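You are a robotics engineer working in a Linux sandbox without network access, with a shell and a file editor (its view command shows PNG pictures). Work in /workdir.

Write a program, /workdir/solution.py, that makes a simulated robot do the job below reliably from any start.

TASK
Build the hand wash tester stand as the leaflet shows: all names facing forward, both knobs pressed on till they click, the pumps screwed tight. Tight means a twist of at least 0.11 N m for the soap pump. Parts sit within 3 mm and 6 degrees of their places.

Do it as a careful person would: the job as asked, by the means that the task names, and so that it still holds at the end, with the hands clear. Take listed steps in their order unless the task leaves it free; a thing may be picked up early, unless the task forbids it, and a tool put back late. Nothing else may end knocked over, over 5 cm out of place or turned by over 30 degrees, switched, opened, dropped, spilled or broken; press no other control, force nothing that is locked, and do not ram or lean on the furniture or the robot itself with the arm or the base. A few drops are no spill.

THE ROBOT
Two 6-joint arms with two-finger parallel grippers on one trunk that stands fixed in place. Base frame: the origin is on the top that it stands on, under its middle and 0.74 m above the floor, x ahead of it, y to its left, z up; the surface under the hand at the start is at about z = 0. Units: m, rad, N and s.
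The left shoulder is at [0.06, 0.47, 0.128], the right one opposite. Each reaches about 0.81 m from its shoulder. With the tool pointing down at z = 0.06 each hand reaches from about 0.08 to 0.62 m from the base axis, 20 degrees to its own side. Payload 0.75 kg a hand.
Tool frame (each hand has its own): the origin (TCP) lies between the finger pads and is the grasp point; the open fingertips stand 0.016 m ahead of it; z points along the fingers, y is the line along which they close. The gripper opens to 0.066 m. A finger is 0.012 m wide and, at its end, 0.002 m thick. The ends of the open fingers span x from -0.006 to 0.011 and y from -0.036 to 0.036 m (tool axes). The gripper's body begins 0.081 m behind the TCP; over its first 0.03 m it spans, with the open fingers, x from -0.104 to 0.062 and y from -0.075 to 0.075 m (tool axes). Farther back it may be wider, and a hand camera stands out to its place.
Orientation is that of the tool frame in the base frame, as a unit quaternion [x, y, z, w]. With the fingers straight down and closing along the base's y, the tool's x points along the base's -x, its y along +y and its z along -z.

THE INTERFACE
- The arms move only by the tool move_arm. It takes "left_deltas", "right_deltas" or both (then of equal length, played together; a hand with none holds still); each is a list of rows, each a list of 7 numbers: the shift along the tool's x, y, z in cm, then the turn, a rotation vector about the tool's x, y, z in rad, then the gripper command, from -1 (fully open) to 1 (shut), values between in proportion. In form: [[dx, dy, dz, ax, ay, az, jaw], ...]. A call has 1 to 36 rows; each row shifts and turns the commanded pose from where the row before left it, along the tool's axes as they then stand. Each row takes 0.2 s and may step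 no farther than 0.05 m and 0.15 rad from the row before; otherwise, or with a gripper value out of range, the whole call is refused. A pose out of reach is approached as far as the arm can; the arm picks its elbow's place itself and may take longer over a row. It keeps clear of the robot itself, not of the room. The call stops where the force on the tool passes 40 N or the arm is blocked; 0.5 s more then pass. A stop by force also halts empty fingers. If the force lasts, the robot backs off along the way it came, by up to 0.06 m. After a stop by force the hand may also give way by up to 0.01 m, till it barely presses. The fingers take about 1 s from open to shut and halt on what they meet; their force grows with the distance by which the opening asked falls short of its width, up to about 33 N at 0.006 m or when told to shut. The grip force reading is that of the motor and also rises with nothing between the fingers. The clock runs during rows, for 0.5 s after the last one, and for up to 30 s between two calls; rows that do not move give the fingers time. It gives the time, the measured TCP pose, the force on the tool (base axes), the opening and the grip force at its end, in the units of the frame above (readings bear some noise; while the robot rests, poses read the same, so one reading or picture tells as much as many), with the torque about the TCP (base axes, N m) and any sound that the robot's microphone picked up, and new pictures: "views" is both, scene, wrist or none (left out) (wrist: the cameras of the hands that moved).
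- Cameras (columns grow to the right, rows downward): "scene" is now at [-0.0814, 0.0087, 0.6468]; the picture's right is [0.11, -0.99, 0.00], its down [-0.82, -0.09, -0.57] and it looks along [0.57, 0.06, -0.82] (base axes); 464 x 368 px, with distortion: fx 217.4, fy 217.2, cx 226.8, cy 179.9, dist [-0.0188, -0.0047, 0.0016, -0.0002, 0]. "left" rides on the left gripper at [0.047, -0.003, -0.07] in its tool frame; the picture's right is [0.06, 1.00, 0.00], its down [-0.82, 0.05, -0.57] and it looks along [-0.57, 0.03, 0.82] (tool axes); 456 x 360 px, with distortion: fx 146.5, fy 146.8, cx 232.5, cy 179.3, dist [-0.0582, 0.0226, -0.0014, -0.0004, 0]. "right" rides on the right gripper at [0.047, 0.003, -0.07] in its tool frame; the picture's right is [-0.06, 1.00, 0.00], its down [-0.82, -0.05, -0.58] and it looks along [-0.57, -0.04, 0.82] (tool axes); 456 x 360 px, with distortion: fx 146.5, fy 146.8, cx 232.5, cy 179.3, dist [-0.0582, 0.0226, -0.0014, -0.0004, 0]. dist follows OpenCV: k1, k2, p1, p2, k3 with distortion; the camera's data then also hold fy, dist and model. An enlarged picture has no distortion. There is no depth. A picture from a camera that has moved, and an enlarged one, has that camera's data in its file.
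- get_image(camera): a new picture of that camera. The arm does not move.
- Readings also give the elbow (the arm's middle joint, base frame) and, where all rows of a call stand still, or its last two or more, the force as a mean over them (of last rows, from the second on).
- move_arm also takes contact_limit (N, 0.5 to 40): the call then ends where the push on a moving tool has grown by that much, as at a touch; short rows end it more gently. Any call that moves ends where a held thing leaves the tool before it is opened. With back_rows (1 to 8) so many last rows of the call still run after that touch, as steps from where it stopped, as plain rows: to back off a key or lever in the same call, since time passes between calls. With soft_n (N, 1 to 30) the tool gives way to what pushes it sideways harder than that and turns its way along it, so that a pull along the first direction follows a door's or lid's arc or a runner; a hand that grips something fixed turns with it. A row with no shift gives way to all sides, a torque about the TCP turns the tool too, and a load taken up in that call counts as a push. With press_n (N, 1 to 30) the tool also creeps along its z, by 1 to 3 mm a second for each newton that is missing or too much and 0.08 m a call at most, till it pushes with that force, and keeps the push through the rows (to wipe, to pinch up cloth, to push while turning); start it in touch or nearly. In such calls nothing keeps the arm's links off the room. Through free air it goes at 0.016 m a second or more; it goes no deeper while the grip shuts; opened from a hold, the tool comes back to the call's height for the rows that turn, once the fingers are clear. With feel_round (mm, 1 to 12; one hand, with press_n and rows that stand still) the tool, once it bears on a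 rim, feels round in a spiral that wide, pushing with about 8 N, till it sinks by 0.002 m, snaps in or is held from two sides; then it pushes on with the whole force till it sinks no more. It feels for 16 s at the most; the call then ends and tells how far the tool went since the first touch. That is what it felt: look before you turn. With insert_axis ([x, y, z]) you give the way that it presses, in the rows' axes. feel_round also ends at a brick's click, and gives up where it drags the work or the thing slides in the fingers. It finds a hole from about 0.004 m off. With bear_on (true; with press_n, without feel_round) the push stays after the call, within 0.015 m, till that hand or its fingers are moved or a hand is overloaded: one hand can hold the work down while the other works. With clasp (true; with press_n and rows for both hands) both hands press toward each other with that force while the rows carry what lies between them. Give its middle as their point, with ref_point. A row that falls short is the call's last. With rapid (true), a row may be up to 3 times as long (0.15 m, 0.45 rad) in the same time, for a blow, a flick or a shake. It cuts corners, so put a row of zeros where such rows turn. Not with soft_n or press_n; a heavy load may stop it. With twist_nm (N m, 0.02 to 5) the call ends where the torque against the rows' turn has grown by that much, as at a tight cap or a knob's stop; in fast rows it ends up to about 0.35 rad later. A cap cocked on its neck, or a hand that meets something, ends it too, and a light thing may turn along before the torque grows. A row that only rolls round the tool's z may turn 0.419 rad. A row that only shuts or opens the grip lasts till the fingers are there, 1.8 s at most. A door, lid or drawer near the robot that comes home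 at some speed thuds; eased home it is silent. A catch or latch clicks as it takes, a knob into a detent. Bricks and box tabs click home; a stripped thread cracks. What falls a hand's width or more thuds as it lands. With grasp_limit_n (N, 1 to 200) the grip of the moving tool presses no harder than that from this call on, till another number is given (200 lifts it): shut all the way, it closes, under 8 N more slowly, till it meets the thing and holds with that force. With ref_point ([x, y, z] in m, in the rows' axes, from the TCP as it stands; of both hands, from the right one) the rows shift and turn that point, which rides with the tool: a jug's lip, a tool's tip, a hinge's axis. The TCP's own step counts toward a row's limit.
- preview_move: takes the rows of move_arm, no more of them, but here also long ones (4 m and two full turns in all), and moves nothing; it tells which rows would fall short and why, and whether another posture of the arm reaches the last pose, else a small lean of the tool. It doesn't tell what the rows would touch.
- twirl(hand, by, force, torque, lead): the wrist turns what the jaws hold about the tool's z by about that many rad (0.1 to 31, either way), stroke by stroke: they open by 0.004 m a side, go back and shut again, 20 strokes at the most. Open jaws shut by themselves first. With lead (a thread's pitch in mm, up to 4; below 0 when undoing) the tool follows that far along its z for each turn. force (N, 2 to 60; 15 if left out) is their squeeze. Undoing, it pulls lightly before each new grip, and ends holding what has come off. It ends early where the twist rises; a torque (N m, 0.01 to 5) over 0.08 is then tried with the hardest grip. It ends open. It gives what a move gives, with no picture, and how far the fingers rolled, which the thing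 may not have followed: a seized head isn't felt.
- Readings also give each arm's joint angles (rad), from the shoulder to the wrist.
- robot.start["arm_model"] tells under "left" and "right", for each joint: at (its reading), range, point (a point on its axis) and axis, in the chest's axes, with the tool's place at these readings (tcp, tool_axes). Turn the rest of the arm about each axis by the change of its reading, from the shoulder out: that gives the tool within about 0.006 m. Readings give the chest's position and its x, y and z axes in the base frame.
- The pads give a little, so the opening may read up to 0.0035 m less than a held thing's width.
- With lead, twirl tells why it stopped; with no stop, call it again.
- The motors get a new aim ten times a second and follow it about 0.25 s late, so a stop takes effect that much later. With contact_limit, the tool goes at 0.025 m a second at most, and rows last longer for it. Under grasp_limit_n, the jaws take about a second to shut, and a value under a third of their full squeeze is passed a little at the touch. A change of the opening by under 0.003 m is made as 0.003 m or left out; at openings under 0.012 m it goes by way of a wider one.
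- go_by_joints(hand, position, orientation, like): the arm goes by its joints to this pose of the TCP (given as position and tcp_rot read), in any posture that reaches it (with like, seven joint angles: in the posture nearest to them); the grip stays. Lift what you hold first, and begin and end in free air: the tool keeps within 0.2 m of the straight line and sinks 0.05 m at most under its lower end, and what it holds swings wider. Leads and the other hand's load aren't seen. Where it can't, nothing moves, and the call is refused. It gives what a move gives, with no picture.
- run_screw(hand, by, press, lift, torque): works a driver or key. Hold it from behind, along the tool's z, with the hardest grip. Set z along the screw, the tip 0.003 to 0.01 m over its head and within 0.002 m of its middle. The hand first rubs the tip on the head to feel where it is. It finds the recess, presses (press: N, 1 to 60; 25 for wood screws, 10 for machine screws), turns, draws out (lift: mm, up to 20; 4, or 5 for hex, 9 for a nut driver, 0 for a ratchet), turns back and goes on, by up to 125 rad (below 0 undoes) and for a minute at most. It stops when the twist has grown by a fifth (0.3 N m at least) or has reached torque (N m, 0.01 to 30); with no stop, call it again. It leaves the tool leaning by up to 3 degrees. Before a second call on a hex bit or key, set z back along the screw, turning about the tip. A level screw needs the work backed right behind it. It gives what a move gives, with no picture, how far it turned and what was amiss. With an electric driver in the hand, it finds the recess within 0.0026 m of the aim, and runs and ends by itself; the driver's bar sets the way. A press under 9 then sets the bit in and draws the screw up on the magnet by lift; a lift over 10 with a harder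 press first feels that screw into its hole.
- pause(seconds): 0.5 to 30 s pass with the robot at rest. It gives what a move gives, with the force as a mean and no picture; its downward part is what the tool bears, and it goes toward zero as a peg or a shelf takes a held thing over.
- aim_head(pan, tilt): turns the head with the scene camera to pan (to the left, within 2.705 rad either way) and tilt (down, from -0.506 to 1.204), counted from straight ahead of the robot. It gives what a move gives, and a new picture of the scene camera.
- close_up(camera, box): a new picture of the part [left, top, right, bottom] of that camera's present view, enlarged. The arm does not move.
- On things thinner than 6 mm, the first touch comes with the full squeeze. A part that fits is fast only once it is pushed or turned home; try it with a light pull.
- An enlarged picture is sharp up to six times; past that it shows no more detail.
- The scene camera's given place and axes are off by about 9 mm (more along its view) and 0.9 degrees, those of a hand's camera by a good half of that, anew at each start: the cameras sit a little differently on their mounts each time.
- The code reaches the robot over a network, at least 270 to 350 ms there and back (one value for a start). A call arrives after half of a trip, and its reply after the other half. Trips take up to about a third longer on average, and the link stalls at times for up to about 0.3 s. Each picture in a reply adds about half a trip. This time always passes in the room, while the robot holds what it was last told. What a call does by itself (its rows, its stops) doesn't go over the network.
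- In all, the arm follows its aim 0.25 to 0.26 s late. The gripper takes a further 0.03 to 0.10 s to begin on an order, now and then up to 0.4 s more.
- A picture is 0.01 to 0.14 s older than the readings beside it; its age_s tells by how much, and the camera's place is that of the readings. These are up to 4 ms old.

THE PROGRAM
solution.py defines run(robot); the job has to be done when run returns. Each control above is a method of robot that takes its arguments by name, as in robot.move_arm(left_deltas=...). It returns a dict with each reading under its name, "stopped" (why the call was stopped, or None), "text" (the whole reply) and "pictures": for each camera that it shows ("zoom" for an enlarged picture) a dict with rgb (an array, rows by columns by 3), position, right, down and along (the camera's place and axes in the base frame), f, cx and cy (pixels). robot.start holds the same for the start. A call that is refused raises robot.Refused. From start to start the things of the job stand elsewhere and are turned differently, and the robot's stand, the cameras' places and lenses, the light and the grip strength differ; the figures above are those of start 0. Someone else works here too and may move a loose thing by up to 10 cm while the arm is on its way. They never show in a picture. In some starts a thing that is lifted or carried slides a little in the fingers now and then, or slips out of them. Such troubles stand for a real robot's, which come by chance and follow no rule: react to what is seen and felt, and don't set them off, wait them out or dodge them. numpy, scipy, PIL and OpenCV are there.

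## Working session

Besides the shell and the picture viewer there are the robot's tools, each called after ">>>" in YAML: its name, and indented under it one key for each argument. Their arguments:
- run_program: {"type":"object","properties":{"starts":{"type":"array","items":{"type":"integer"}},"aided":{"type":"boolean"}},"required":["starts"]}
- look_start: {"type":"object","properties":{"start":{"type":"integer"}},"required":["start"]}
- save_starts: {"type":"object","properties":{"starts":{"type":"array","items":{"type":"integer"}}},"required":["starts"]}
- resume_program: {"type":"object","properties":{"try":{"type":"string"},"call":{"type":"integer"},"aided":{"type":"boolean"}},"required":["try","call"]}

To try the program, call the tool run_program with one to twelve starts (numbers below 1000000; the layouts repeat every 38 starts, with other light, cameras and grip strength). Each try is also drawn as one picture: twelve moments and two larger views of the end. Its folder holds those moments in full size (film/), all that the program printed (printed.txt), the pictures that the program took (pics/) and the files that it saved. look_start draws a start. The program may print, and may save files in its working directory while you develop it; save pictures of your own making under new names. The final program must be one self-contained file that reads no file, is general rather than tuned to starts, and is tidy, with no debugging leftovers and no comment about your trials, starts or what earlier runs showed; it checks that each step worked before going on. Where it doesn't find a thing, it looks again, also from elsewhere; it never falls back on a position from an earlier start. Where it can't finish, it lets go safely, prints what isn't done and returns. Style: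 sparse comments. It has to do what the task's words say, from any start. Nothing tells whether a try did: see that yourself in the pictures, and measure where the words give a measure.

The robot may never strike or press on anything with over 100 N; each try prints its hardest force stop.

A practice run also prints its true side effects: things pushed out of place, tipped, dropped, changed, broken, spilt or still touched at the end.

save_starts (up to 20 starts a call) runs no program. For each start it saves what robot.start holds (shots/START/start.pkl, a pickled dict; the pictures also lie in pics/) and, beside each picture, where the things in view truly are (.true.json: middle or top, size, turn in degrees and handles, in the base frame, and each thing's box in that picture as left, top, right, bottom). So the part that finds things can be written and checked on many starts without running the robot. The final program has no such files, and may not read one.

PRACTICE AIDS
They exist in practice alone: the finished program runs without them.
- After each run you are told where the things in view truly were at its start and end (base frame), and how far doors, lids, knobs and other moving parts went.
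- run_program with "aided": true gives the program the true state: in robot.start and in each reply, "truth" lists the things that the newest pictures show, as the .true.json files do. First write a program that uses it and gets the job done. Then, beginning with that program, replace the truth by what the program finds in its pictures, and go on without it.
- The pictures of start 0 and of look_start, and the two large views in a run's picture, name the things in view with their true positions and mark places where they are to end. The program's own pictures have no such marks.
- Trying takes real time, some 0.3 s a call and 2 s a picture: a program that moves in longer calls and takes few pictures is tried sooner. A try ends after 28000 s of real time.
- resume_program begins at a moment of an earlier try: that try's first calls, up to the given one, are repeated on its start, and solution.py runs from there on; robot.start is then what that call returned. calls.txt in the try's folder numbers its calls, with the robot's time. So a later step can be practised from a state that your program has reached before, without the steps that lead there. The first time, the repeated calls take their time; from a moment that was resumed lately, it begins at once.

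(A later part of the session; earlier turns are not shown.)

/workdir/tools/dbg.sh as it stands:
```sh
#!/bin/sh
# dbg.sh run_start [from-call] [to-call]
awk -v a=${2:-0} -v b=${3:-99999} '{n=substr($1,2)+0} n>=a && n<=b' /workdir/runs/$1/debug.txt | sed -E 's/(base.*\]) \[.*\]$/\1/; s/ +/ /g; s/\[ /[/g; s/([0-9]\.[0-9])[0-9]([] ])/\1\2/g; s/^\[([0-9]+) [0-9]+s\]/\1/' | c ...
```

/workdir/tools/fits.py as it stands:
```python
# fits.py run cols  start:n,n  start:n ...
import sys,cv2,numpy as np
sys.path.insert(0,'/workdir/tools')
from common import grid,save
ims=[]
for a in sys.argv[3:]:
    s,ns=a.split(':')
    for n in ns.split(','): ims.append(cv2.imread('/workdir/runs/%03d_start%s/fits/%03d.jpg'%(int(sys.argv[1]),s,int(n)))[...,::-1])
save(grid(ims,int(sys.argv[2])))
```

>>> run_program:
  starts: [38,41,44,54,57,4,5,8,10,12,13,15]
  aided: true

```text
start 38: the program ran to its end; ended at 1774 s after 650 calls; force stops 0; side effects: none; picture: runs/028_start38/film.png
truly, at the start (base frame, m): tester base middle [0.21, 0.047, 0.048], turned -39.0 degrees; pink tester bottle middle [0.321, 0.244, 0.047], turned 25.0 degrees; pink scent tile middle [0.396, 0.367, 0.015], turned -166.0 degrees; yellow tester bottle middle [0.581, 0.317, 0.047], turned -138.0 degrees; yellow scent tile middle [0.234, 0.342, 0.015], turned 30.0 degrees; green tester bottle middle [0.452, 0.2, 0.047], turned 164.0 degrees; green scent tile middle [0.134, 0.22, 0.015], turned 32.0 degrees; purple tester bottle middle [0.142, 0.334, 0.047], turned -85.0 degrees; purple scent tile middle [0.434, 0.419, 0.015], turned -169.0 degrees; locking bar middle [0.439, -0.004, 0.015], turned -89.0 degrees; soap pump middle [0.575, -0.312, 0.019], turned -131.0 degrees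; soap pump middle [0.305, -0.21, 0.019], turned 129.0 degrees; soap pump middle [0.196, -0.242, 0.019], turned 21.0 degrees; soap pump middle [0.349, -0.301, 0.062], turned -19.0 degrees; locking knob middle [0.415, -0.392, 0.009], turned 114.0 degrees; locking knob middle [0.298, -0.38, 0.009], turned -149.0 degrees
truly, at the end (base frame, m): tester base middle [0.209, 0.049, 0.048], turned -39.0 degrees; pink tester bottle middle [0.15, 0.118, 0.055], turned -40.0 degrees; pink scent tile middle [0.117, 0.078, 0.031], turned -40.0 degrees; yellow tester bottle middle [0.196, 0.08, 0.055], turned -40.0 degrees; yellow scent tile middle [0.164, 0.04, 0.031], turned -39.0 degrees; green tester bottle middle [0.242, 0.042, 0.055], turned -40.0 degrees; green scent tile middle [0.21, 0.002, 0.031], turned -39.0 degrees; purple tester bottle middle [0.289, 0.003, 0.055], turned -39.0 degrees; purple scent tile middle [0.256, -0.036, 0.031], turned -39.0 degrees; locking bar middle [0.219, 0.06, 0.082], turned -39.0 degrees; soap pump middle [0.146, 0.114, 0.077], turned -34.0 degrees; soap pump middle [0.192, 0.076, 0.077], turned -41.0 degrees; soap pump middle [0.239, 0.038, 0.077], turned -37.0 degrees; soap pump middle [0.285, -0.001, 0.077], turned -42.0 degrees; locking knob middle [0.114, 0.147, 0.095], turned 29.0 degrees; locking knob middle [0.324, -0.026, 0.095], turned -130.0 degrees
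The stand is built.

start 41: the program ran to its end; ended at 1872 s after 690 calls; force stops 0; side effects: none; picture: runs/028_start41/film.png
truly, at the start (base frame, m): tester base middle [0.325, 0.008, 0.048], turned -95.0 degrees; pink tester bottle middle [0.15, 0.099, 0.047], turned -78.0 degrees; pink scent tile middle [0.469, 0.32, 0.015], turned 16.0 degrees; yellow tester bottle middle [0.427, 0.207, 0.047], turned 176.0 degrees; yellow scent tile middle [0.552, 0.34, 0.015], turned 78.0 degrees; green tester bottle middle [0.125, 0.201, 0.047], turned 75.0 degrees; green scent tile middle [0.312, 0.195, 0.015], turned 179.0 degrees; purple tester bottle middle [0.25, 0.411, 0.047], turned 8.0 degrees; purple scent tile middle [0.334, 0.395, 0.015], turned -50.0 degrees; locking bar middle [0.457, -0.012, 0.015], turned -83.0 degrees; soap pump middle [0.258, -0.365, 0.019], turned 52.0 degrees; soap pump middle [0.193, -0.302, 0.019], turned -83.0 degrees; soap pump middle [0.195, -0.024, 0.019], turned 142.0 degrees; soap pump middle [0.455, -0.365, 0.019], turned 13.0 degrees; locking knob middle [0.275, -0.178, 0.009], turned -59.0 degrees; locking knob middle [0.221, -0.17, 0.009], turned 21.0 degrees
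truly, at the end (base frame, m): tester base middle [0.322, 0.007, 0.048], turned -95.0 degrees; pink tester bottle middle [0.347, 0.095, 0.055], turned -96.0 degrees; pink scent tile middle [0.296, 0.099, 0.031], turned -95.0 degrees; yellow tester bottle middle [0.341, 0.035, 0.055], turned -96.0 degrees; yellow scent tile middle [0.291, 0.04, 0.031], turned -95.0 degrees; green tester bottle middle [0.336, -0.025, 0.055], turned -96.0 degrees; green scent tile middle [0.285, -0.02, 0.031], turned -95.0 degrees; purple tester bottle middle [0.33, -0.084, 0.055], turned -96.0 degrees; purple scent tile middle [0.28, -0.08, 0.031], turned -95.0 degrees; locking bar middle [0.339, 0.006, 0.082], turned -95.0 degrees; soap pump middle [0.336, 0.036, 0.077], turned -98.0 degrees; soap pump middle [0.33, -0.024, 0.077], turned -96.0 degrees; soap pump middle [0.325, -0.084, 0.077], turned -91.0 degrees; soap pump middle [0.341, 0.095, 0.077], turned -95.0 degrees; locking knob middle [0.351, 0.141, 0.095], turned 4.0 degrees; locking knob middle [0.326, -0.13, 0.095], turned -150.0 degrees
purple bottle: the purple bottle isn't where it was
The stand is built.

start 44: the program ran to its end; ended at 2119 s after 742 calls; force stops 0; side effects: none; picture: runs/028_start44/film.png
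truly, at the start (base frame, m): tester base middle [0.324, -0.025, 0.048], turned -95.0 degrees; pink tester bottle middle [0.193, 0.285, 0.047], turned -134.0 degrees; pink scent tile middle [0.115, 0.037, 0.015], turned -166.0 degrees; yellow tester bottle middle [0.261, 0.323, 0.047], turned 177.0 degrees; yellow scent tile middle [0.041, 0.163, 0.015], turned -91.0 degrees; green tester bottle middle [0.309, 0.215, 0.047], turned 9.0 degrees; green scent tile middle [0.449, 0.269, 0.015], turned 137.0 degrees; purple tester bottle middle [0.354, 0.289, 0.047], turned -154.0 degrees; purple scent tile middle [0.412, 0.377, 0.015], turned -126.0 degrees; locking bar middle [0.446, -0.023, 0.015], turned -98.0 degrees; soap pump middle [0.224, 0.037, 0.019], turned -46.0 degrees; soap pump middle [0.465, -0.254, 0.019], turned 114.0 degrees; soap pump middle [0.215, -0.272, 0.019], turned -98.0 degrees; soap pump middle [0.321, -0.29, 0.019], turned -58.0 degrees; locking knob middle [0.483, -0.413, 0.009], turned 104.0 degrees; locking knob middle [0.145, -0.024, 0.009], turned -171.0 degrees
truly, at the end (base frame, m): tester base middle [0.32, -0.026, 0.048], turned -96.0 degrees; pink tester bottle middle [0.346, 0.061, 0.055], turned -96.0 degrees; pink scent tile middle [0.294, 0.067, 0.031], turned -96.0 degrees; yellow tester bottle middle [0.339, 0.002, 0.055], turned -97.0 degrees; yellow scent tile middle [0.288, 0.007, 0.031], turned -96.0 degrees; green tester bottle middle [0.332, -0.058, 0.055], turned -97.0 degrees; green scent tile middle [0.281, -0.052, 0.031], turned -96.0 degrees; purple tester bottle middle [0.325, -0.117, 0.055], turned -97.0 degrees; purple scent tile middle [0.275, -0.112, 0.031], turned -96.0 degrees; locking bar middle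 [0.335, -0.028, 0.082], turned -96.0 degrees; soap pump middle [0.34, 0.062, 0.077], turned -96.0 degrees; soap pump middle [0.333, 0.002, 0.077], turned -92.0 degrees; soap pump middle [0.327, -0.057, 0.077], turned -98.0 degrees; soap pump middle [0.32, -0.116, 0.077], turned -102.0 degrees; locking knob middle [0.35, 0.107, 0.095], turned 20.0 degrees; locking knob middle [0.321, -0.163, 0.095], turned 168.0 degrees
pink bottle: stopped in row 6 (left hand): the held thing left the tool; the commanded pose is now the measured one
knob: the fingers missed the knob
The stand is built.

start 54: the program ran to its end; ended at 1761 s after 634 calls; force stops 0; side effects: none; picture: runs/028_start54/film.png
truly, at the start (base frame, m): tester base middle [0.306, 0.042, 0.048], turned -95.0 degrees; pink tester bottle middle [0.168, 0.334, 0.047], turned 89.0 degrees; pink scent tile middle [0.217, 0.126, 0.015], turned -81.0 degrees; yellow tester bottle middle [0.242, 0.333, 0.047], turned -158.0 degrees; yellow scent tile middle [0.309, 0.384, 0.015], turned 101.0 degrees; green tester bottle middle [0.42, 0.361, 0.047], turned 177.0 degrees; green scent tile middle [0.363, 0.267, 0.015], turned -165.0 degrees; purple tester bottle middle [0.448, 0.217, 0.047], turned 128.0 degrees; purple scent tile middle [0.109, 0.131, 0.015], turned -93.0 degrees; locking bar middle [0.431, -0.024, 0.015], turned -86.0 degrees; soap pump middle [0.116, -0.037, 0.019], turned 14.0 degrees; soap pump middle [0.189, -0.326, 0.019], turned 120.0 degrees; soap pump middle [0.335, -0.199, 0.061], turned 44.0 degrees; soap pump middle [0.523, -0.28, 0.019], turned -72.0 degrees; locking knob middle [0.161, -0.2, 0.009], turned -177.0 degrees; locking knob middle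 [0.271, -0.299, 0.009], turned 87.0 degrees
truly, at the end (base frame, m): tester base middle [0.303, 0.046, 0.048], turned -95.0 degrees; pink tester bottle middle [0.327, 0.134, 0.055], turned -96.0 degrees; pink scent tile middle [0.276, 0.138, 0.031], turned -96.0 degrees; yellow tester bottle middle [0.321, 0.074, 0.055], turned -96.0 degrees; yellow scent tile middle [0.271, 0.078, 0.031], turned -95.0 degrees; green tester bottle middle [0.316, 0.014, 0.055], turned -96.0 degrees; green scent tile middle [0.265, 0.019, 0.031], turned -96.0 degrees; purple tester bottle middle [0.31, -0.045, 0.055], turned -96.0 degrees; purple scent tile middle [0.26, -0.041, 0.031], turned -95.0 degrees; locking bar middle [0.319, 0.045, 0.082], turned -96.0 degrees; soap pump middle [0.31, 0.015, 0.077], turned -96.0 degrees; soap pump middle [0.316, 0.075, 0.077], turned -98.0 degrees; soap pump middle [0.321, 0.134, 0.077], turned -88.0 degrees; soap pump middle [0.305, -0.045, 0.077], turned -95.0 degrees; locking knob middle [0.306, -0.091, 0.095], turned 133.0 degrees; locking knob middle [0.331, 0.18, 0.095], turned -142.0 degrees
The stand is built.

start 57: the program ran to its end; ended at 1998 s after 720 calls; force stops 0; side effects: none; picture: runs/028_start57/film.png
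truly, at the start (base frame, m): tester base middle [0.31, 0.06, 0.048], turned -84.0 degrees; pink tester bottle middle [0.637, 0.342, 0.047], turned 87.0 degrees; pink scent tile middle [0.099, 0.086, 0.015], turned 67.0 degrees; yellow tester bottle middle [0.151, 0.301, 0.047], turned 174.0 degrees; yellow scent tile middle [0.094, 0.168, 0.015], turned -30.0 degrees; green tester bottle middle [0.385, 0.286, 0.047], turned 102.0 degrees; green scent tile middle [0.233, 0.372, 0.015], turned 137.0 degrees; purple tester bottle middle [0.219, 0.288, 0.047], turned 128.0 degrees; purple scent tile middle [0.522, 0.431, 0.015], turned -33.0 degrees; locking bar middle [0.435, 0.051, 0.015], turned -89.0 degrees; soap pump middle [0.182, -0.22, 0.019], turned -133.0 degrees; soap pump middle [0.314, -0.205, 0.061], turned -145.0 degrees; soap pump middle [0.189, -0.337, 0.019], turned 84.0 degrees; soap pump middle [0.52, -0.272, 0.019], turned 151.0 degrees; locking knob middle [0.209, -0.056, 0.009], turned -103.0 degrees; locking knob middle [0.414, -0.301, 0.009], turned 131.0 degrees
truly, at the end (base frame, m): tester base middle [0.307, 0.061, 0.048], turned -84.0 degrees; pink tester bottle middle [0.314, 0.152, 0.055], turned -84.0 degrees; pink scent tile middle [0.264, 0.147, 0.031], turned -84.0 degrees; yellow tester bottle middle [0.32, 0.092, 0.055], turned -85.0 degrees; yellow scent tile middle [0.27, 0.087, 0.031], turned -84.0 degrees; green tester bottle middle [0.326, 0.033, 0.055], turned -84.0 degrees; green scent tile middle [0.275, 0.027, 0.031], turned -84.0 degrees; purple tester bottle middle [0.332, -0.027, 0.055], turned -85.0 degrees; purple scent tile middle [0.281, -0.032, 0.031], turned -84.0 degrees; locking bar middle [0.322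, 0.062, 0.082], turned 96.0 degrees; soap pump middle [0.329, -0.032, 0.077], turned -28.0 degrees; soap pump middle [0.315, 0.092, 0.077], turned -88.0 degrees; soap pump middle [0.321, 0.032, 0.077], turned -86.0 degrees; soap pump middle [0.309, 0.151, 0.077], turned -77.0 degrees; locking knob middle [0.31, 0.198, 0.095], turned 97.0 degrees; locking knob middle [0.336, -0.073, 0.095], turned -88.0 degrees
pink bottle: no free way for the left arm
pink bottle: no free way for the left arm
The stand is built.

start 4: the program ran to its end; ended at 1745 s after 633 calls; force stops 0; side effects: none; picture: runs/028_start4/film.png
truly, at the start (base frame, m): tester base middle [0.319, 0.011, 0.048], turned -86.0 degrees; pink tester bottle middle [0.506, 0.274, 0.047], turned -123.0 degrees; pink scent tile middle [0.277, 0.234, 0.015], turned -164.0 degrees; yellow tester bottle middle [0.583, 0.388, 0.047], turned 126.0 degrees; yellow scent tile middle [0.134, 0.235, 0.015], turned -175.0 degrees; green tester bottle middle [0.358, 0.386, 0.047], turned -39.0 degrees; green scent tile middle [0.131, 0.134, 0.015], turned -101.0 degrees; purple tester bottle middle [0.395, 0.225, 0.047], turned -23.0 degrees; purple scent tile middle [0.115, 0.024, 0.015], turned 142.0 degrees; locking bar middle [0.447, -0.029, 0.015], turned -86.0 degrees; soap pump middle [0.453, -0.367, 0.019], turned 77.0 degrees; soap pump middle [0.217, -0.097, 0.019], turned -55.0 degrees; soap pump middle [0.229, -0.252, 0.019], turned -143.0 degrees; soap pump middle [0.385, -0.38, 0.019], turned -143.0 degrees; locking knob middle [0.202, 0.046, 0.009], turned 50.0 degrees; locking knob middle [0.189, -0.194, 0.009], turned 79.0 degrees
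truly, at the end (base frame, m): tester base middle [0.317, 0.012, 0.048], turned -86.0 degrees; pink tester bottle middle [0.327, 0.103, 0.055], turned -87.0 degrees; pink scent tile middle [0.276, 0.099, 0.031], turned -87.0 degrees; yellow tester bottle middle [0.331, 0.043, 0.055], turned -86.0 degrees; yellow scent tile middle [0.28, 0.04, 0.031], turned -86.0 degrees; green tester bottle middle [0.335, -0.017, 0.055], turned -86.0 degrees; green scent tile middle [0.284, -0.021, 0.031], turned -86.0 degrees; purple tester bottle middle [0.339, -0.077, 0.055], turned -87.0 degrees; purple scent tile middle [0.288, -0.08, 0.031], turned -86.0 degrees; locking bar middle [0.333, 0.014, 0.082], turned -86.0 degrees; soap pump middle [0.333, -0.077, 0.077], turned -84.0 degrees; soap pump middle [0.321, 0.102, 0.077], turned -83.0 degrees; soap pump middle [0.325, 0.043, 0.077], turned -86.0 degrees; soap pump middle [0.329, -0.017, 0.077], turned -84.0 degrees; locking knob middle [0.324, 0.149, 0.095], turned -51.0 degrees; locking knob middle [0.342, -0.122, 0.095], turned -55.0 degrees
The stand is built.

start 5: the program ran to its end; ended at 1792 s after 696 calls; force stops 0; side effects: none; picture: runs/028_start5/film.png
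truly, at the start (base frame, m): tester base middle [0.301, 0.057, 0.048], turned -90.0 degrees; pink tester bottle middle [0.385, 0.447, 0.047], turned 13.0 degrees; pink scent tile middle [0.053, 0.286, 0.015], turned 98.0 degrees; yellow tester bottle middle [0.37, 0.344, 0.047], turned 165.0 degrees; yellow scent tile middle [0.392, 0.16, 0.015], turned 150.0 degrees; green tester bottle middle [0.447, 0.36, 0.047], turned 63.0 degrees; green scent tile middle [0.145, 0.106, 0.015], turned -171.0 degrees; purple tester bottle middle [0.25, 0.3, 0.047], turned 85.0 degrees; purple scent tile middle [0.175, 0.363, 0.015], turned -114.0 degrees; locking bar middle [0.463, 0.109, 0.015], turned -93.0 degrees; soap pump middle [0.375, 0.017, 0.019], turned 108.0 degrees; soap pump middle [0.118, -0.026, 0.019], turned 0.0 degrees; soap pump middle [0.093, -0.177, 0.019], turned -173.0 degrees; soap pump middle [0.303, -0.328, 0.019], turned -3.0 degrees; locking knob middle [0.52, -0.214, 0.009], turned 59.0 degrees; locking knob middle [0.214, 0.042, 0.009], turned 120.0 degrees
truly, at the end (base frame, m): tester base middle [0.298, 0.059, 0.048], turned -89.0 degrees; pink tester bottle middle [0.313, 0.149, 0.055], turned -90.0 degrees; pink scent tile middle [0.262, 0.148, 0.031], turned -89.0 degrees; yellow tester bottle middle [0.313, 0.089, 0.055], turned -90.0 degrees; yellow scent tile middle [0.262, 0.088, 0.031], turned -89.0 degrees; green tester bottle middle [0.314, 0.029, 0.055], turned -89.0 degrees; green scent tile middle [0.263, 0.028, 0.031], turned -90.0 degrees; purple tester bottle middle [0.315, -0.03, 0.055], turned -89.0 degrees; purple scent tile middle [0.264, -0.031, 0.031], turned -89.0 degrees; locking bar middle [0.314, 0.06, 0.082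], turned -89.0 degrees; soap pump middle [0.309, -0.031, 0.077], turned -83.0 degrees; soap pump middle [0.309, 0.029, 0.077], turned -84.0 degrees; soap pump middle [0.308, 0.089, 0.077], turned -85.0 degrees; soap pump middle [0.307, 0.149, 0.077], turned -88.0 degrees; locking knob middle [0.315, -0.077, 0.095], turned -3.0 degrees; locking knob middle [0.312, 0.195, 0.095], turned -105.0 degrees
pump: the fingers came off the pump
pump: no hand reaches over the pump
pump: no hand reaches over the pump
pump: no hand reaches over the pump
pump: no hand reaches over the pump
pump: no hand reaches over the pump
pump: no hand reaches over the pump
pump: no hand reaches over the pump
pump: no hand reaches over the pump
Not done: pump

start 8: the program ran to its end; ended at 1802 s after 722 calls; force stops 0; side effects: none; picture: runs/028_start8/film.png
truly, at the start (base frame, m): tester base middle [0.318, -0.022, 0.048], turned -83.0 degrees; pink tester bottle middle [0.323, 0.197, 0.047], turned -48.0 degrees; pink scent tile middle [0.554, 0.323, 0.015], turned -43.0 degrees; yellow tester bottle middle [0.415, 0.236, 0.047], turned 151.0 degrees; yellow scent tile middle [0.194, 0.058, 0.015], turned 104.0 degrees; green tester bottle middle [0.157, 0.175, 0.047], turned 98.0 degrees; green scent tile middle [0.173, -0.073, 0.015], turned 144.0 degrees; purple tester bottle middle [0.291, 0.409, 0.047], turned 163.0 degrees; purple scent tile middle [0.179, -0.002, 0.015], turned -142.0 degrees; locking bar middle [0.435, -0.005, 0.015], turned -90.0 degrees; soap pump middle [0.162, -0.244, 0.019], turned -17.0 degrees; soap pump middle [0.572, -0.313, 0.019], turned -154.0 degrees; soap pump middle [0.271, -0.389, 0.019], turned 169.0 degrees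; soap pump middle [0.406, -0.376, 0.019], turned 38.0 degrees; locking knob middle [0.207, -0.132, 0.009], turned 73.0 degrees; locking knob middle [0.24, -0.289, 0.009], turned 93.0 degrees
truly, at the end (base frame, m): tester base middle [0.318, -0.022, 0.048], turned -83.0 degrees; pink tester bottle middle [0.323, 0.069, 0.055], turned -83.0 degrees; pink scent tile middle [0.272, 0.062, 0.031], turned -83.0 degrees; yellow tester bottle middle [0.33, 0.009, 0.055], turned -84.0 degrees; yellow scent tile middle [0.279, 0.003, 0.031], turned -83.0 degrees; green tester bottle middle [0.337, -0.05, 0.055], turned -83.0 degrees; green scent tile middle [0.286, -0.056, 0.031], turned -83.0 degrees; purple tester bottle middle [0.345, -0.11, 0.055], turned -83.0 degrees; purple scent tile middle [0.294, -0.116, 0.031], turned -83.0 degrees; locking bar middle [0.333, -0.021, 0.082], turned -83.0 degrees; soap pump middle [0.317, 0.068, 0.077], turned -84.0 degrees; soap pump middle [0.154, 0.08, 0.013], turned 28.0 degrees; soap pump middle [0.332, -0.051, 0.077], turned -80.0 degrees; soap pump middle [0.324, 0.009, 0.077], turned -84.0 degrees; locking knob middle [0.35, -0.155, 0.095], turned -74.0 degrees; locking knob middle [0.317, 0.115, 0.095], turned -140.0 degrees
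pink bottle: the pink bottle is nowhere to be seen
pump: the pump needs another grasp
pump: the pump has slid in the fingers
pump: the base is nowhere to be seen
pump: the base is nowhere to be seen
pump: the base is nowhere to be seen
pump: the base is nowhere to be seen
pump: the base is nowhere to be seen
pump: the base is nowhere to be seen
Not done: pump

start 10: the program ran to its end; ended at 2243 s after 792 calls; force stops 0; side effects: none; picture: runs/028_start10/film.png
truly, at the start (base frame, m): tester base middle [0.313, 0.035, 0.048], turned -93.0 degrees; pink tester bottle middle [0.338, 0.396, 0.047], turned 61.0 degrees; pink scent tile middle [0.418, 0.319, 0.015], turned -33.0 degrees; yellow tester bottle middle [0.555, 0.262, 0.047], turned -134.0 degrees; yellow scent tile middle [0.044, 0.189, 0.015], turned 41.0 degrees; green tester bottle middle [0.333, 0.246, 0.047], turned 106.0 degrees; green scent tile middle [0.117, 0.13, 0.015], turned -37.0 degrees; purple tester bottle middle [0.55, 0.349, 0.047], turned 69.0 degrees; purple scent tile middle [0.19, 0.037, 0.015], turned 91.0 degrees; locking bar middle [0.439, 0.061, 0.015], turned -102.0 degrees; soap pump middle [0.412, -0.191, 0.019], turned -155.0 degrees; soap pump middle [0.277, -0.277, 0.019], turned -13.0 degrees; soap pump middle [0.52, -0.285, 0.019], turned 59.0 degrees; soap pump middle [0.08, -0.19, 0.019], turned -10.0 degrees; locking knob middle [0.424, -0.122, 0.009], turned 179.0 degrees; locking knob middle [0.274, -0.167, 0.009], turned 23.0 degrees
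truly, at the end (base frame, m): tester base middle [0.311, 0.035, 0.048], turned -92.0 degrees; pink tester bottle middle [0.331, 0.125, 0.055], turned -93.0 degrees; pink scent tile middle [0.28, 0.126, 0.031], turned -92.0 degrees; yellow tester bottle middle [0.329, 0.065, 0.055], turned -92.0 degrees; yellow scent tile middle [0.278, 0.066, 0.031], turned -92.0 degrees; green tester bottle middle [0.326, 0.004, 0.055], turned -92.0 degrees; green scent tile middle [0.275, 0.006, 0.031], turned -92.0 degrees; purple tester bottle middle [0.324, -0.055, 0.055], turned -93.0 degrees; purple scent tile middle [0.273, -0.053, 0.031], turned -92.0 degrees; locking bar middle [0.328, 0.035, 0.082], turned 88.0 degrees; soap pump middle [0.325, -0.05, 0.077], turned 167.0 degrees; soap pump middle [0.321, 0.004, 0.077], turned -89.0 degrees; soap pump middle [0.323, 0.065, 0.077], turned -90.0 degrees; soap pump middle [0.325, 0.125, 0.077], turned -92.0 degrees; locking knob middle [0.333, 0.171, 0.095], turned 72.0 degrees; locking knob middle [0.322, -0.101, 0.095], turned -72.0 degrees
pump: the pump needs another grasp
pump: the pump isn't where it was
pump: the pump needs another grasp
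pump: the pump isn't where it was
pump: the pump isn't where it was
pump: the pump needs another grasp
The stand is built.

start 12: the program ran to its end; ended at 2150 s after 803 calls; force stops 0; side effects: none; picture: runs/028_start12/film.png
truly, at the start (base frame, m): tester base middle [0.264, 0.02, 0.048], turned -90.0 degrees; pink tester bottle middle [0.081, 0.335, 0.047], turned -139.0 degrees; pink scent tile middle [0.29, 0.22, 0.015], turned -28.0 degrees; yellow tester bottle middle [0.417, 0.279, 0.047], turned 178.0 degrees; yellow scent tile middle [0.106, 0.026, 0.015], turned -26.0 degrees; green tester bottle middle [0.537, 0.294, 0.047], turned -76.0 degrees; green scent tile middle [0.361, 0.093, 0.015], turned 145.0 degrees; purple tester bottle middle [0.218, 0.299, 0.047], turned -161.0 degrees; purple scent tile middle [0.382, 0.029, 0.015], turned 118.0 degrees; locking bar middle [0.443, -0.014, 0.015], turned -93.0 degrees; soap pump middle [0.365, -0.127, 0.019], turned -102.0 degrees; soap pump middle [0.268, -0.376, 0.019], turned 57.0 degrees; soap pump middle [0.392, -0.383, 0.019], turned -53.0 degrees; soap pump middle [0.136, -0.186, 0.019], turned 164.0 degrees; locking knob middle [0.298, -0.313, 0.009], turned -88.0 degrees; locking knob middle [0.376, -0.043, 0.009], turned -109.0 degrees
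truly, at the end (base frame, m): tester base middle [0.262, 0.021, 0.048], turned -90.0 degrees; pink tester bottle middle [0.278, 0.111, 0.055], turned -91.0 degrees; pink scent tile middle [0.228, 0.11, 0.031], turned -90.0 degrees; yellow tester bottle middle [0.278, 0.05, 0.055], turned -90.0 degrees; yellow scent tile middle [0.227, 0.05, 0.031], turned -90.0 degrees; green tester bottle middle [0.278, -0.009, 0.055], turned -90.0 degrees; green scent tile middle [0.227, -0.009, 0.031], turned -91.0 degrees; purple tester bottle middle [0.278, -0.069, 0.055], turned -91.0 degrees; purple scent tile middle [0.227, -0.07, 0.031], turned -90.0 degrees; locking bar middle [0.278, 0.02, 0.082], turned -90.0 degrees; soap pump middle [0.273, 0.11, 0.077], turned -79.0 degrees; soap pump middle [0.273, -0.009, 0.077], turned -92.0 degrees; soap pump middle [0.272, -0.07, 0.077], turned -81.0 degrees; soap pump middle [0.273, 0.05, 0.077], turned -89.0 degrees; locking knob middle [0.278, 0.157, 0.095], turned 21.0 degrees; locking knob middle [0.278, -0.115, 0.095], turned -79.0 degrees
base: the hands' pictures of the base don't agree
bar: the bar has slid in the fingers
The stand is built.

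start 13: the program ran to its end; ended at 1127 s after 463 calls; force stops 0; side effects: none; picture: runs/028_start13/film.png
truly, at the start (base frame, m): tester base middle [0.303, -0.005, 0.048], turned -90.0 degrees; pink tester bottle middle [0.44, 0.215, 0.047], turned -166.0 degrees; pink scent tile middle [0.136, 0.057, 0.015], turned 21.0 degrees; yellow tester bottle middle [0.533, 0.242, 0.047], turned -27.0 degrees; yellow scent tile middle [0.212, 0.151, 0.015], turned -151.0 degrees; green tester bottle middle [0.371, 0.207, 0.047], turned -61.0 degrees; green scent tile middle [0.39, 0.312, 0.015], turned -166.0 degrees; purple tester bottle middle [0.303, 0.217, 0.047], turned 92.0 degrees; purple scent tile middle [0.075, 0.089, 0.015], turned -13.0 degrees; locking bar middle [0.452, -0.012, 0.015], turned -92.0 degrees; soap pump middle [0.278, -0.306, 0.019], turned 89.0 degrees; soap pump middle [0.448, -0.326, 0.019], turned 43.0 degrees; soap pump middle [0.17, -0.068, 0.019], turned 92.0 degrees; soap pump middle [0.093, -0.246, 0.019], turned 61.0 degrees; locking knob middle [0.395, 0.023, 0.009], turned -168.0 degrees; locking knob middle [0.282, -0.221, 0.009], turned 141.0 degrees
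truly, at the end (base frame, m): tester base middle [0.303, -0.005, 0.048], turned -90.0 degrees; pink tester bottle middle [0.319, 0.085, 0.055], turned -90.0 degrees; pink scent tile middle [0.141, 0.057, 0.015], turned 1.0 degrees; yellow tester bottle middle [0.319, 0.024, 0.055], turned -90.0 degrees; yellow scent tile middle [0.268, 0.025, 0.031], turned -90.0 degrees; green tester bottle middle [0.32, -0.035, 0.055], turned -90.0 degrees; green scent tile middle [0.268, -0.036, 0.031], turned -90.0 degrees; purple tester bottle middle [0.319, -0.095, 0.055], turned -91.0 degrees; purple scent tile middle [0.268, -0.095, 0.031], turned -90.0 degrees; locking bar middle [0.452, -0.012, 0.015], turned -92.0 degrees; soap pump middle [0.278, -0.306, 0.019], turned 89.0 degrees; soap pump middle [0.448, -0.326, 0.019], turned 43.0 degrees; soap pump middle [0.17, -0.068, 0.019], turned 92.0 degrees; soap pump middle [0.093, -0.246, 0.019], turned 61.0 degrees; locking knob middle [0.395, 0.023, 0.009], turned -168.0 degrees; locking knob middle [0.282, -0.221, 0.009], turned 141.0 degrees
pink tile: the pink tile has slid in the fingers
pink tile: the pink tile won't go in
pink tile: the pink tile isn't where it was
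Not done: bar, pink tile, knob, knob, pump, pump, pump, pump

start 15: the program ran to its end; ended at 1788 s after 637 calls; force stops 0; side effects: none; picture: runs/028_start15/film.png
truly, at the start (base frame, m): tester base middle [0.317, 0.013, 0.048], turned -89.0 degrees; pink tester bottle middle [0.308, 0.261, 0.047], turned -119.0 degrees; pink scent tile middle [0.411, 0.191, 0.015], turned 105.0 degrees; yellow tester bottle middle [0.282, 0.38, 0.047], turned -82.0 degrees; yellow scent tile middle [0.072, 0.246, 0.015], turned 116.0 degrees; green tester bottle middle [0.423, 0.322, 0.047], turned -1.0 degrees; green scent tile middle [0.149, 0.167, 0.015], turned 163.0 degrees; purple tester bottle middle [0.139, 0.031, 0.047], turned -121.0 degrees; purple scent tile middle [0.216, 0.103, 0.015], turned 114.0 degrees; locking bar middle [0.424, 0.001, 0.015], turned -87.0 degrees; soap pump middle [0.277, -0.374, 0.019], turned 59.0 degrees; soap pump middle [0.116, -0.16, 0.019], turned -34.0 degrees; soap pump middle [0.549, -0.346, 0.019], turned -94.0 degrees; soap pump middle [0.121, -0.28, 0.019], turned 20.0 degrees; locking knob middle [0.224, 0.011, 0.009], turned 138.0 degrees; locking knob middle [0.282, -0.288, 0.009], turned 71.0 degrees
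truly, at the end (base frame, m): tester base middle [0.315, 0.013, 0.048], turned -89.0 degrees; pink tester bottle middle [0.329, 0.102, 0.055], turned -89.0 degrees; pink scent tile middle [0.279, 0.102, 0.031], turned -89.0 degrees; yellow tester bottle middle [0.331, 0.043, 0.055], turned -89.0 degrees; yellow scent tile middle [0.279, 0.042, 0.031], turned -89.0 degrees; green tester bottle middle [0.331, -0.017, 0.055], turned -90.0 degrees; green scent tile middle [0.281, -0.018, 0.031], turned -89.0 degrees; purple tester bottle middle [0.333, -0.077, 0.055], turned -90.0 degrees; purple scent tile middle [0.282, -0.078, 0.031], turned -89.0 degrees; locking bar middle [0.331, 0.013, 0.082], turned -89.0 degrees; soap pump middle [0.327, -0.078, 0.077], turned -82.0 degrees; soap pump middle [0.326, -0.018, 0.077], turned -85.0 degrees; soap pump middle [0.324, 0.102, 0.077], turned -90.0 degrees; soap pump middle [0.325, 0.042, 0.077], turned -86.0 degrees; locking knob middle [0.329, 0.149, 0.095], turned -115.0 degrees; locking knob middle [0.333, -0.123, 0.095], turned -122.0 degrees
The stand is built.
```

```bash
cd /workdir
tools/dbg.sh 028_start13 | grep -n "pink tile\|stage\|detour\|FAILED" | cut -c1-140 | head -60
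```

```text
31:62 spot pink tile [(0.83, 1.0), (0.42, 0.42), (0.42, 0.47), (0.39, 0.24), (0.34, 0.04), (0.34, 0.18), (0.32, 0.38), (0.32, 0.38), (0.26, 
32:63#19 measure pink tile 1.0 1.0 [0.0 0.0 0.0 -0.0 -0.0 0.0]
154:174 detour 1.674 11
160:182 detour 1.681 15
161:182 stage [0.1 -0.0 0. ]
220:245#110 measure pink tile 1.0 1.0 [-0.6 0.3 0.7 0.1 0.0 0.4]
223:245 take pink tile left [0.1 0.0 0.0] [-0. -0. -1.]
224:248#111 measure pink tile 1.0 1.0 [-0.2 -0.3 -1.1 0.0 -0.0 -0.1 ]
228:251 gripped pink tile 42.8 32.4
229:253#112 held pink tile 1.0 51 [0.7 -0.2 0.6 -0.0 -0.0 0.0]
231:255#113 held pink tile 0.566 30 [0.0 -0.0 0.0 -0. -0. 0. ]
233:257#115 held pink tile 0.913 42 [-3.7 -0. -0.9 0.0 -30.2 -0.0]
235:257 FAILED pink tile the pink tile has slid in the fingers
239:268#118 held pink tile 0.5 20 [1.4 -0. 0.9 0.0 -0.0 -0.0]
241:270#120 held pink tile 0.5 20 [1.5 -0. 1.1 -0.0 -0.0 0.0]
246:277#122 held pink tile 0.5 20 [0.7 -0. 0.5 0.0 -0.0 -0.0]
248:279#124 held pink tile 0.5 20 [0.7 -0. 0.5 0.0 -0.0 -0.0]
252:284#126 held pink tile 0.5 20 [0.7 -0. 0.5 0.0 -0.0 -0.0]
254:286#128 held pink tile 0.5 20 [0.7 -0. 0.5 0.0 -0.0 -0.0]
258:290 FAILED pink tile the pink tile won't go in
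261:299 detour 0.951 12
262:299 stage [0.1 0.0 0. ]
263:301#131 held pink tile 0.5 20 [0.8 -0. 0.5 0.0 -0.0 -0.0]
264:307#132 measure pink tile 0.436 1.0 [-0.0 1.7 -0.0 -0.0 -0. 5. ]
265:307 FAILED pink tile the pink tile isn't where it was
267:319 spot pink tile [(0.81, 0.97), (0.59, 0.39), (0.57, 0.08), (0.45, 0.08), (0.43, 0.23), (0.41, 0.07), (0.4, 0.44), (0.37, 0.99), (0.36
268:320#134 measure pink tile 1.0 1.0 [-0.1 0.0 0.1 -0.0 -0.0 -0.0]
295:344#146 measure pink tile 1.0 1.0 [-0.7 0.0 1.0 0.0 0.0 -0.0]
298:346#147 measure pink tile 1.0 1.0 [0.2 -0.5 -0.2 -0.0 0.0 0.0]
301:348#148 measure pink tile 1.0 1.0 [-0.2 0.3 -0.0 0. -0. -0.0]
304:348 detour -2.419 45
305:348 take pink tile left [0.1 0.0 0.0] [-0.2 -0.4 -0.8]
306:351#149 measure pink tile 1.0 1.0 [0.4 -0. -1.0 0.0 -0.0 -0.0]
310:354 gripped pink tile 42.8 33.6
311:356#150 held pink tile 1.0 58 [1.0 -0.1 0.7 -0.0 -0.0 0.0]
312:356 detour -1.189 23
313:356 stage [0.1 0.0 0. ]
314:358#151 held pink tile 1.0 58 [-0.3 0.0 0.7 -0.0 -0.0 0.0]
315:364#152 measure pink tile 1.0 1.0 [3.6 -1.5 0.1 -0.0 -0. -0.3]
319:367#154 measure pink tile 1.0 1.0 [1.1 1.0 -0.0 0. 0.0 0.5]
321:369#155 measure pink tile 1.0 1.0 [-0.1 0.1 -0.7 0.0 -0.1 0.2]
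324:371#156 measure pink tile 0.986 1.0 [0.0 0.7 0.1 0.0 -0.0 -0.0]
327:373#157 measure pink tile 0.986 1.0 [0.0 0.1 -0.2 -0.0 0.0 0.0]
330:373 detour 3.055 16
331:373 take pink tile left [0.1 0.0 0.0] [0.0 0.1 -0.9]
332:375#158 measure pink tile 1.0 1.0 [-0.8 -0.9 0.3 0.0 0.0 -0.2]
334:378 gripped pink tile 42.8 33.0
335:380#159 held pink tile 1.0 45 [-0.1 -0.1 0.4 0. -0.0 0.0]
336:380 detour 1.646 10
337:380 stage [0.1 0.0 0. ]
338:382#160 held pink tile 1.0 45 [-0.1 -0.1 0.1 0. 0. 0.0]
339:388#161 measure pink tile 1.0 1.0 [0.8 0.3 -0.4 0.0 -0.0 -0.0]
341:391#163 measure pink tile 0.8 1.0 [0.6 0.3 0.4 0.0 0.0 0.2]
343:393#164 measure pink tile 1.0 1.0 [-0.4 -0.0 0.7 -0.1 0.0 -0.0]
346:395#165 measure pink tile 1.0 1.0 [-0. -0.2 0.0 0.0 0.0 -0.0]
349:397#166 measure pink tile 1.0 1.0 [0.0 -0.0 -0.2 -0.0 -0.0 -0.0]
352:397 detour 3.063 15
353:397 take pink tile left [0.1 0.0 0.0] [-0. 0.1 -0.9]
354:400#167 measure pink tile 1.0 1.0 [-0.4 0.0 -0.9 0.1 -0.0 -0.0]
356:403 gripped pink tile 42.8 33.3
```

```bash
cd /workdir; tools/dbg.sh 028_start13 319 373 | grep "face\|#" | grep -v base | cut -c1-50 | tr '\n' ';'; echo; tools/dbg.sh 028_start13 253 290 | grep "felt\|before"; python tools/fits.py 028 4 13:112,113,115,118,134,146,154,155
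```

```text
320#134 measure pink tile 1.0 1.0 [-0.1 0.0 0.1 -0;320 face 1 0.917 1.728 0.003;320 face 3 0.919 1.675 0.003;322#135 measure purple tile 1.0 1.0 [-0.2 -0.0 0.6;322 face 0 0.271 4.812 0.36;322 face 2 0.259 4.359 0.16;327#136 held purple tile 1.0 49 [0.1 -0.1 -0.0 0.0;329#137 held purple tile 1.0 49 [0.0 -0.0 -0.3 0.0;331#139 held purple tile 1.0 49 [0.1 0.0 -0.2 0. 0;338#142 seated purple tile 1.0 0.667 [-0.0 -0.0 0.;341#144 measure purple tile 0.912 0.625 [0.1 -0.2 ;341 face 0 0.486 1.679 0.39;344#146 measure pink tile 1.0 1.0 [-0.7 0.0 1.0 0.;344 face 1 0.868 4.852 0.003;344 face 3 0.883 5.509 0.003;346#147 measure pink tile 1.0 1.0 [0.2 -0.5 -0.2 -;346 face 1 0.957 4.604 0.004;346 face 3 0.967 5.144 0.003;348#148 measure pink tile 1.0 1.0 [-0.2 0.3 -0.0 0;348 face 1 0.963 4.713 0.002;348 face 3 0.973 5.3 0.002;351#149 measure pink tile 1.0 1.0 [0.4 -0. -1.0 0.;351 face 1 0.977 4.378 0.001;351 face 3 0.967 4.425 0.001;356#150 held pink tile 1.0 58 [1.0 -0.1 0.7 -0.0 -;358#151 held pink tile 1.0 58 [-0.3 0.0 0.7 -0.0 -;364#152 measure pink tile 1.0 1.0 [3.6 -1.5 0.1 -0;364 face 1 0.977 4.297 0.006;364 face 3 0.966 4.346 0.005;367#154 measure pink tile 1.0 1.0 [1.1 1.0 -0.0 0.;369#155 measure pink tile 1.0 1.0 [-0.1 0.1 -0.7 0;369 face 0 0.433 5.359 0.403;369 face 2 0.419 4.498 0.093;371#156 measure pink tile 0.986 1.0 [0.0 0.7 0.1 0;371 face 0 0.461 3.797 0.376;371 face 2 0.4 4.115 0.096;373#157 measure pink tile 0.986 1.0 [0.0 0.1 -0.2 ;373 face 0 0.495 5.042 0.379;373 face 2 0.481 5.097 0.097;
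271 before [0.2 0.1 9.2 -0.3 -0.3 0.0]
275 felt [-13.4 0.4 1.2 -1.2 -1.3 -1.1] 42.8
280 before [0.9 0.4 7.0 -0.2 -0.0 -0.0]
282 felt [2.1 -1.1 6.8 -0.7 -0.9 -1.0] 42.8
287 before [-0.1 1.3 7.3 -0.3 -0.0 0.0]
289 felt [1.9 -1.9 6.9 -1.0 -0.8 -0.3] 42.8
```

View /workdir/view/a.png

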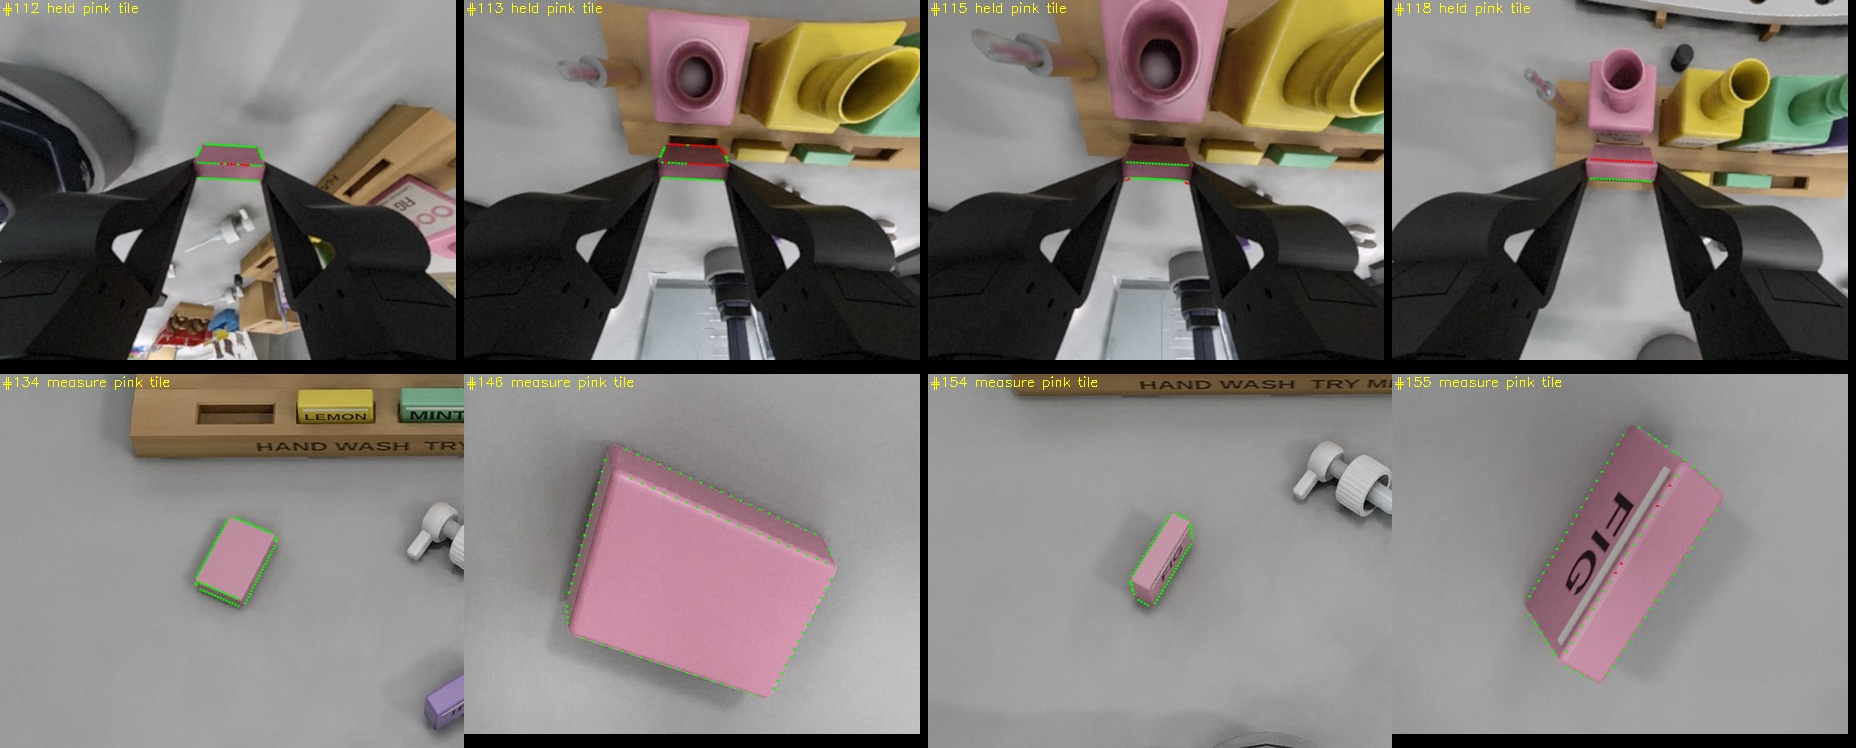

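```bash
cd /workdir
tools/dbg.sh 028_start8 570 660 | grep -v "CHECKP\|at grasp\|rolled\|twist_nm\|collar\|[0-9] pump" | cut -c1-130 | head -48; tools/dbg.sh 028_start8 | grep -B12 "FAILED pink bottle" | cut -c1-150 | grep "pink"; tools/dbg.sh 028_start5 | grep -B14 -A3 "came off" | cut -c1-200
```

```text
570 >> move_arm {'press_n': 10, 'feel_round': 6} the right: [-0.0014, -0.003, -0.0053] | stopped in row 3 (right hand): SANK.
571 felt [-0.2 -1.3 -0.9 2.0 -1.2 -0.2] 28.8
574#197 base 0.866 382 [-0.5 0.0 -0.3 -0.1 0.1 -0.1 ]
585#199 base 0.637 256 [0.4 -0.0 -0.6 0.2 -0.0 0.0]
597#201 base 0.8 241 [-0.0 0.0 0.8 0.0 -0.5 0.0]
611#203 base 0.792 350 [-0.6 -0.4 -0.1 -0.1 0.3 -0.1]
614#205 base 0.7 379 [1.1 0.7 -1.5 0.2 -0.1 -0.0]
614 detour -1.942 14
614 take pump right [0.5 -0.3 0.0] [0.0 -0.0 -1. ]
616#206 measure pump 0.744 1.0 [-0.3 -0.0 -0.7 3.2 1.2 0.2]
619 gripped pump 29.1 27.1
621#207 held pump 0.802 89 [-0.9 0.0 1.1 -0.1 -0.8 -0.9]
621 detour -2.189 16
621 stage [0.1 0.0 0.0]
624#208 held pump 0.6 75 [0.0 -0.0 0.0 -0.0 0. -0.0]
630#209 measure pump 0.779 1.0 [2.5 6.6 -2.7 -10.4 3.5 0.3]
632#210 base 0.833 380 [-0.0 0.3 0.1 -0.0 0.0 -0.0]
633#211 measure pump 0.772 1.0 [-1.3 -0.9 1.9 2.8 -8.3 -0.2]
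633 take pump right [0.1 0.0 0.0] [-0.3 0.5 -0.7]
635#212 measure pump 0.675 1.0 [2.3 1.4 1.5 5.7 0.1 -0.6]
638 gripped pump 28.5 27.0
640#213 held pump 0.809 38 [2.6 0.2 4.4 -0.4 11.5 -0.4]
640 insert 0.0 [-0.3 0.4 -0.7]
642#214 held pump 0.5 26 [0.0 -0.1 0.1 -0.0 -0.0 -0.0]
642#215 base 0.8 251 [-0.4 -0.2 1.4 0.0 -0.0 0.0]
644#216 held pump 0.696 87 [3.1 -0.3 -2.7 0.4 -49.7 0.7]
644#217 base 0.743 211 [-0.4 0.0 -1. 0.2 0.0 -0.1]
644 FAILED pump the pump has slid in the fingers
652#218 base 0.3 189 [0.1 0.6 -0.3 -0.2 0.0 -0.0]
653#219 base 0.207 85 [3.4 -13.2 0.4 -0.0 0.0 1.8]
654#220 base 0.175 76 [0.1 -2.8 -0.2 -0.0 -0.0 0.4]
654 FAILED pump the base is nowhere to be seen
164 spot pink bottle [(0.78, 0.4), (0.65, 0.43), (0.6, 0.32), (0.52, 0.43), (0.41, 0.23), (0.37, 0.24), (0.33, 0.24), (0.33, 0.0), (0.32, 0.12), (0.32
166 spot pink bottle []
169 spot pink bottle [(0.31, 0.0), (0.3, 0.0), (0.27, 0.0), (0.27, 0.0), (0.25, 0.0), (0.25, 0.0)]
171 spot pink bottle []
174 spot pink bottle []
174 FAILED pink bottle the pink bottle is nowhere to be seen
474 at grasp [-1.2 -0.8 -0.9 -0.2 0.2 0.0]
475 collar 29.1 [-1.0 -1.0 -0.6] -0.005 0.0 False
478 rolled 5.414 5.414 [1.5 0.3 -2.2] 0.01
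481#194 base 0.751 214 [0.2 0.1 -0.2 -0.0 0.1 0.2]
482#195 pump 0.846 0.841 [-0.6 1.0 -0.0 -0.0 -0.3 2.0]
486 at grasp [-2.5 -1.2 -3.0 -0.3 0.1 0.1]
487 collar 28.8 [-2.5 -1.1 -2.7] 0.899 5.379 False
490 rolled 5.8 11.259 [0.1 -0.2 -3.3] 0.06
493#196 base 0.7 198 [0. 0.0 -0.3 0.0 0.0 0.0]
494#197 pump 0.896 0.878 [-0.5 0.8 0.2 0.0 -0.5 3. ]
497 at grasp [-0.5 0.4 1.8 0.3 -0.0 0.0]
498 collar 29.3 [-0.3 -0.4 1.7] 1.355 11.206 False
500 rolled 1.051 12.257 [1.0 2.3 0.6] 0.04
502 rolled 1.196 13.453 [10.9 -6.9 -3.7] 0.01
502 FAILED pump the fingers came off the pump
509#198 base 0.776 361 [0.9 1.0 -2.0 -0.1 -0.3 -0.1]
509 CHECKPOINT 509
509 FAILED pump no hand reaches over the pump
```

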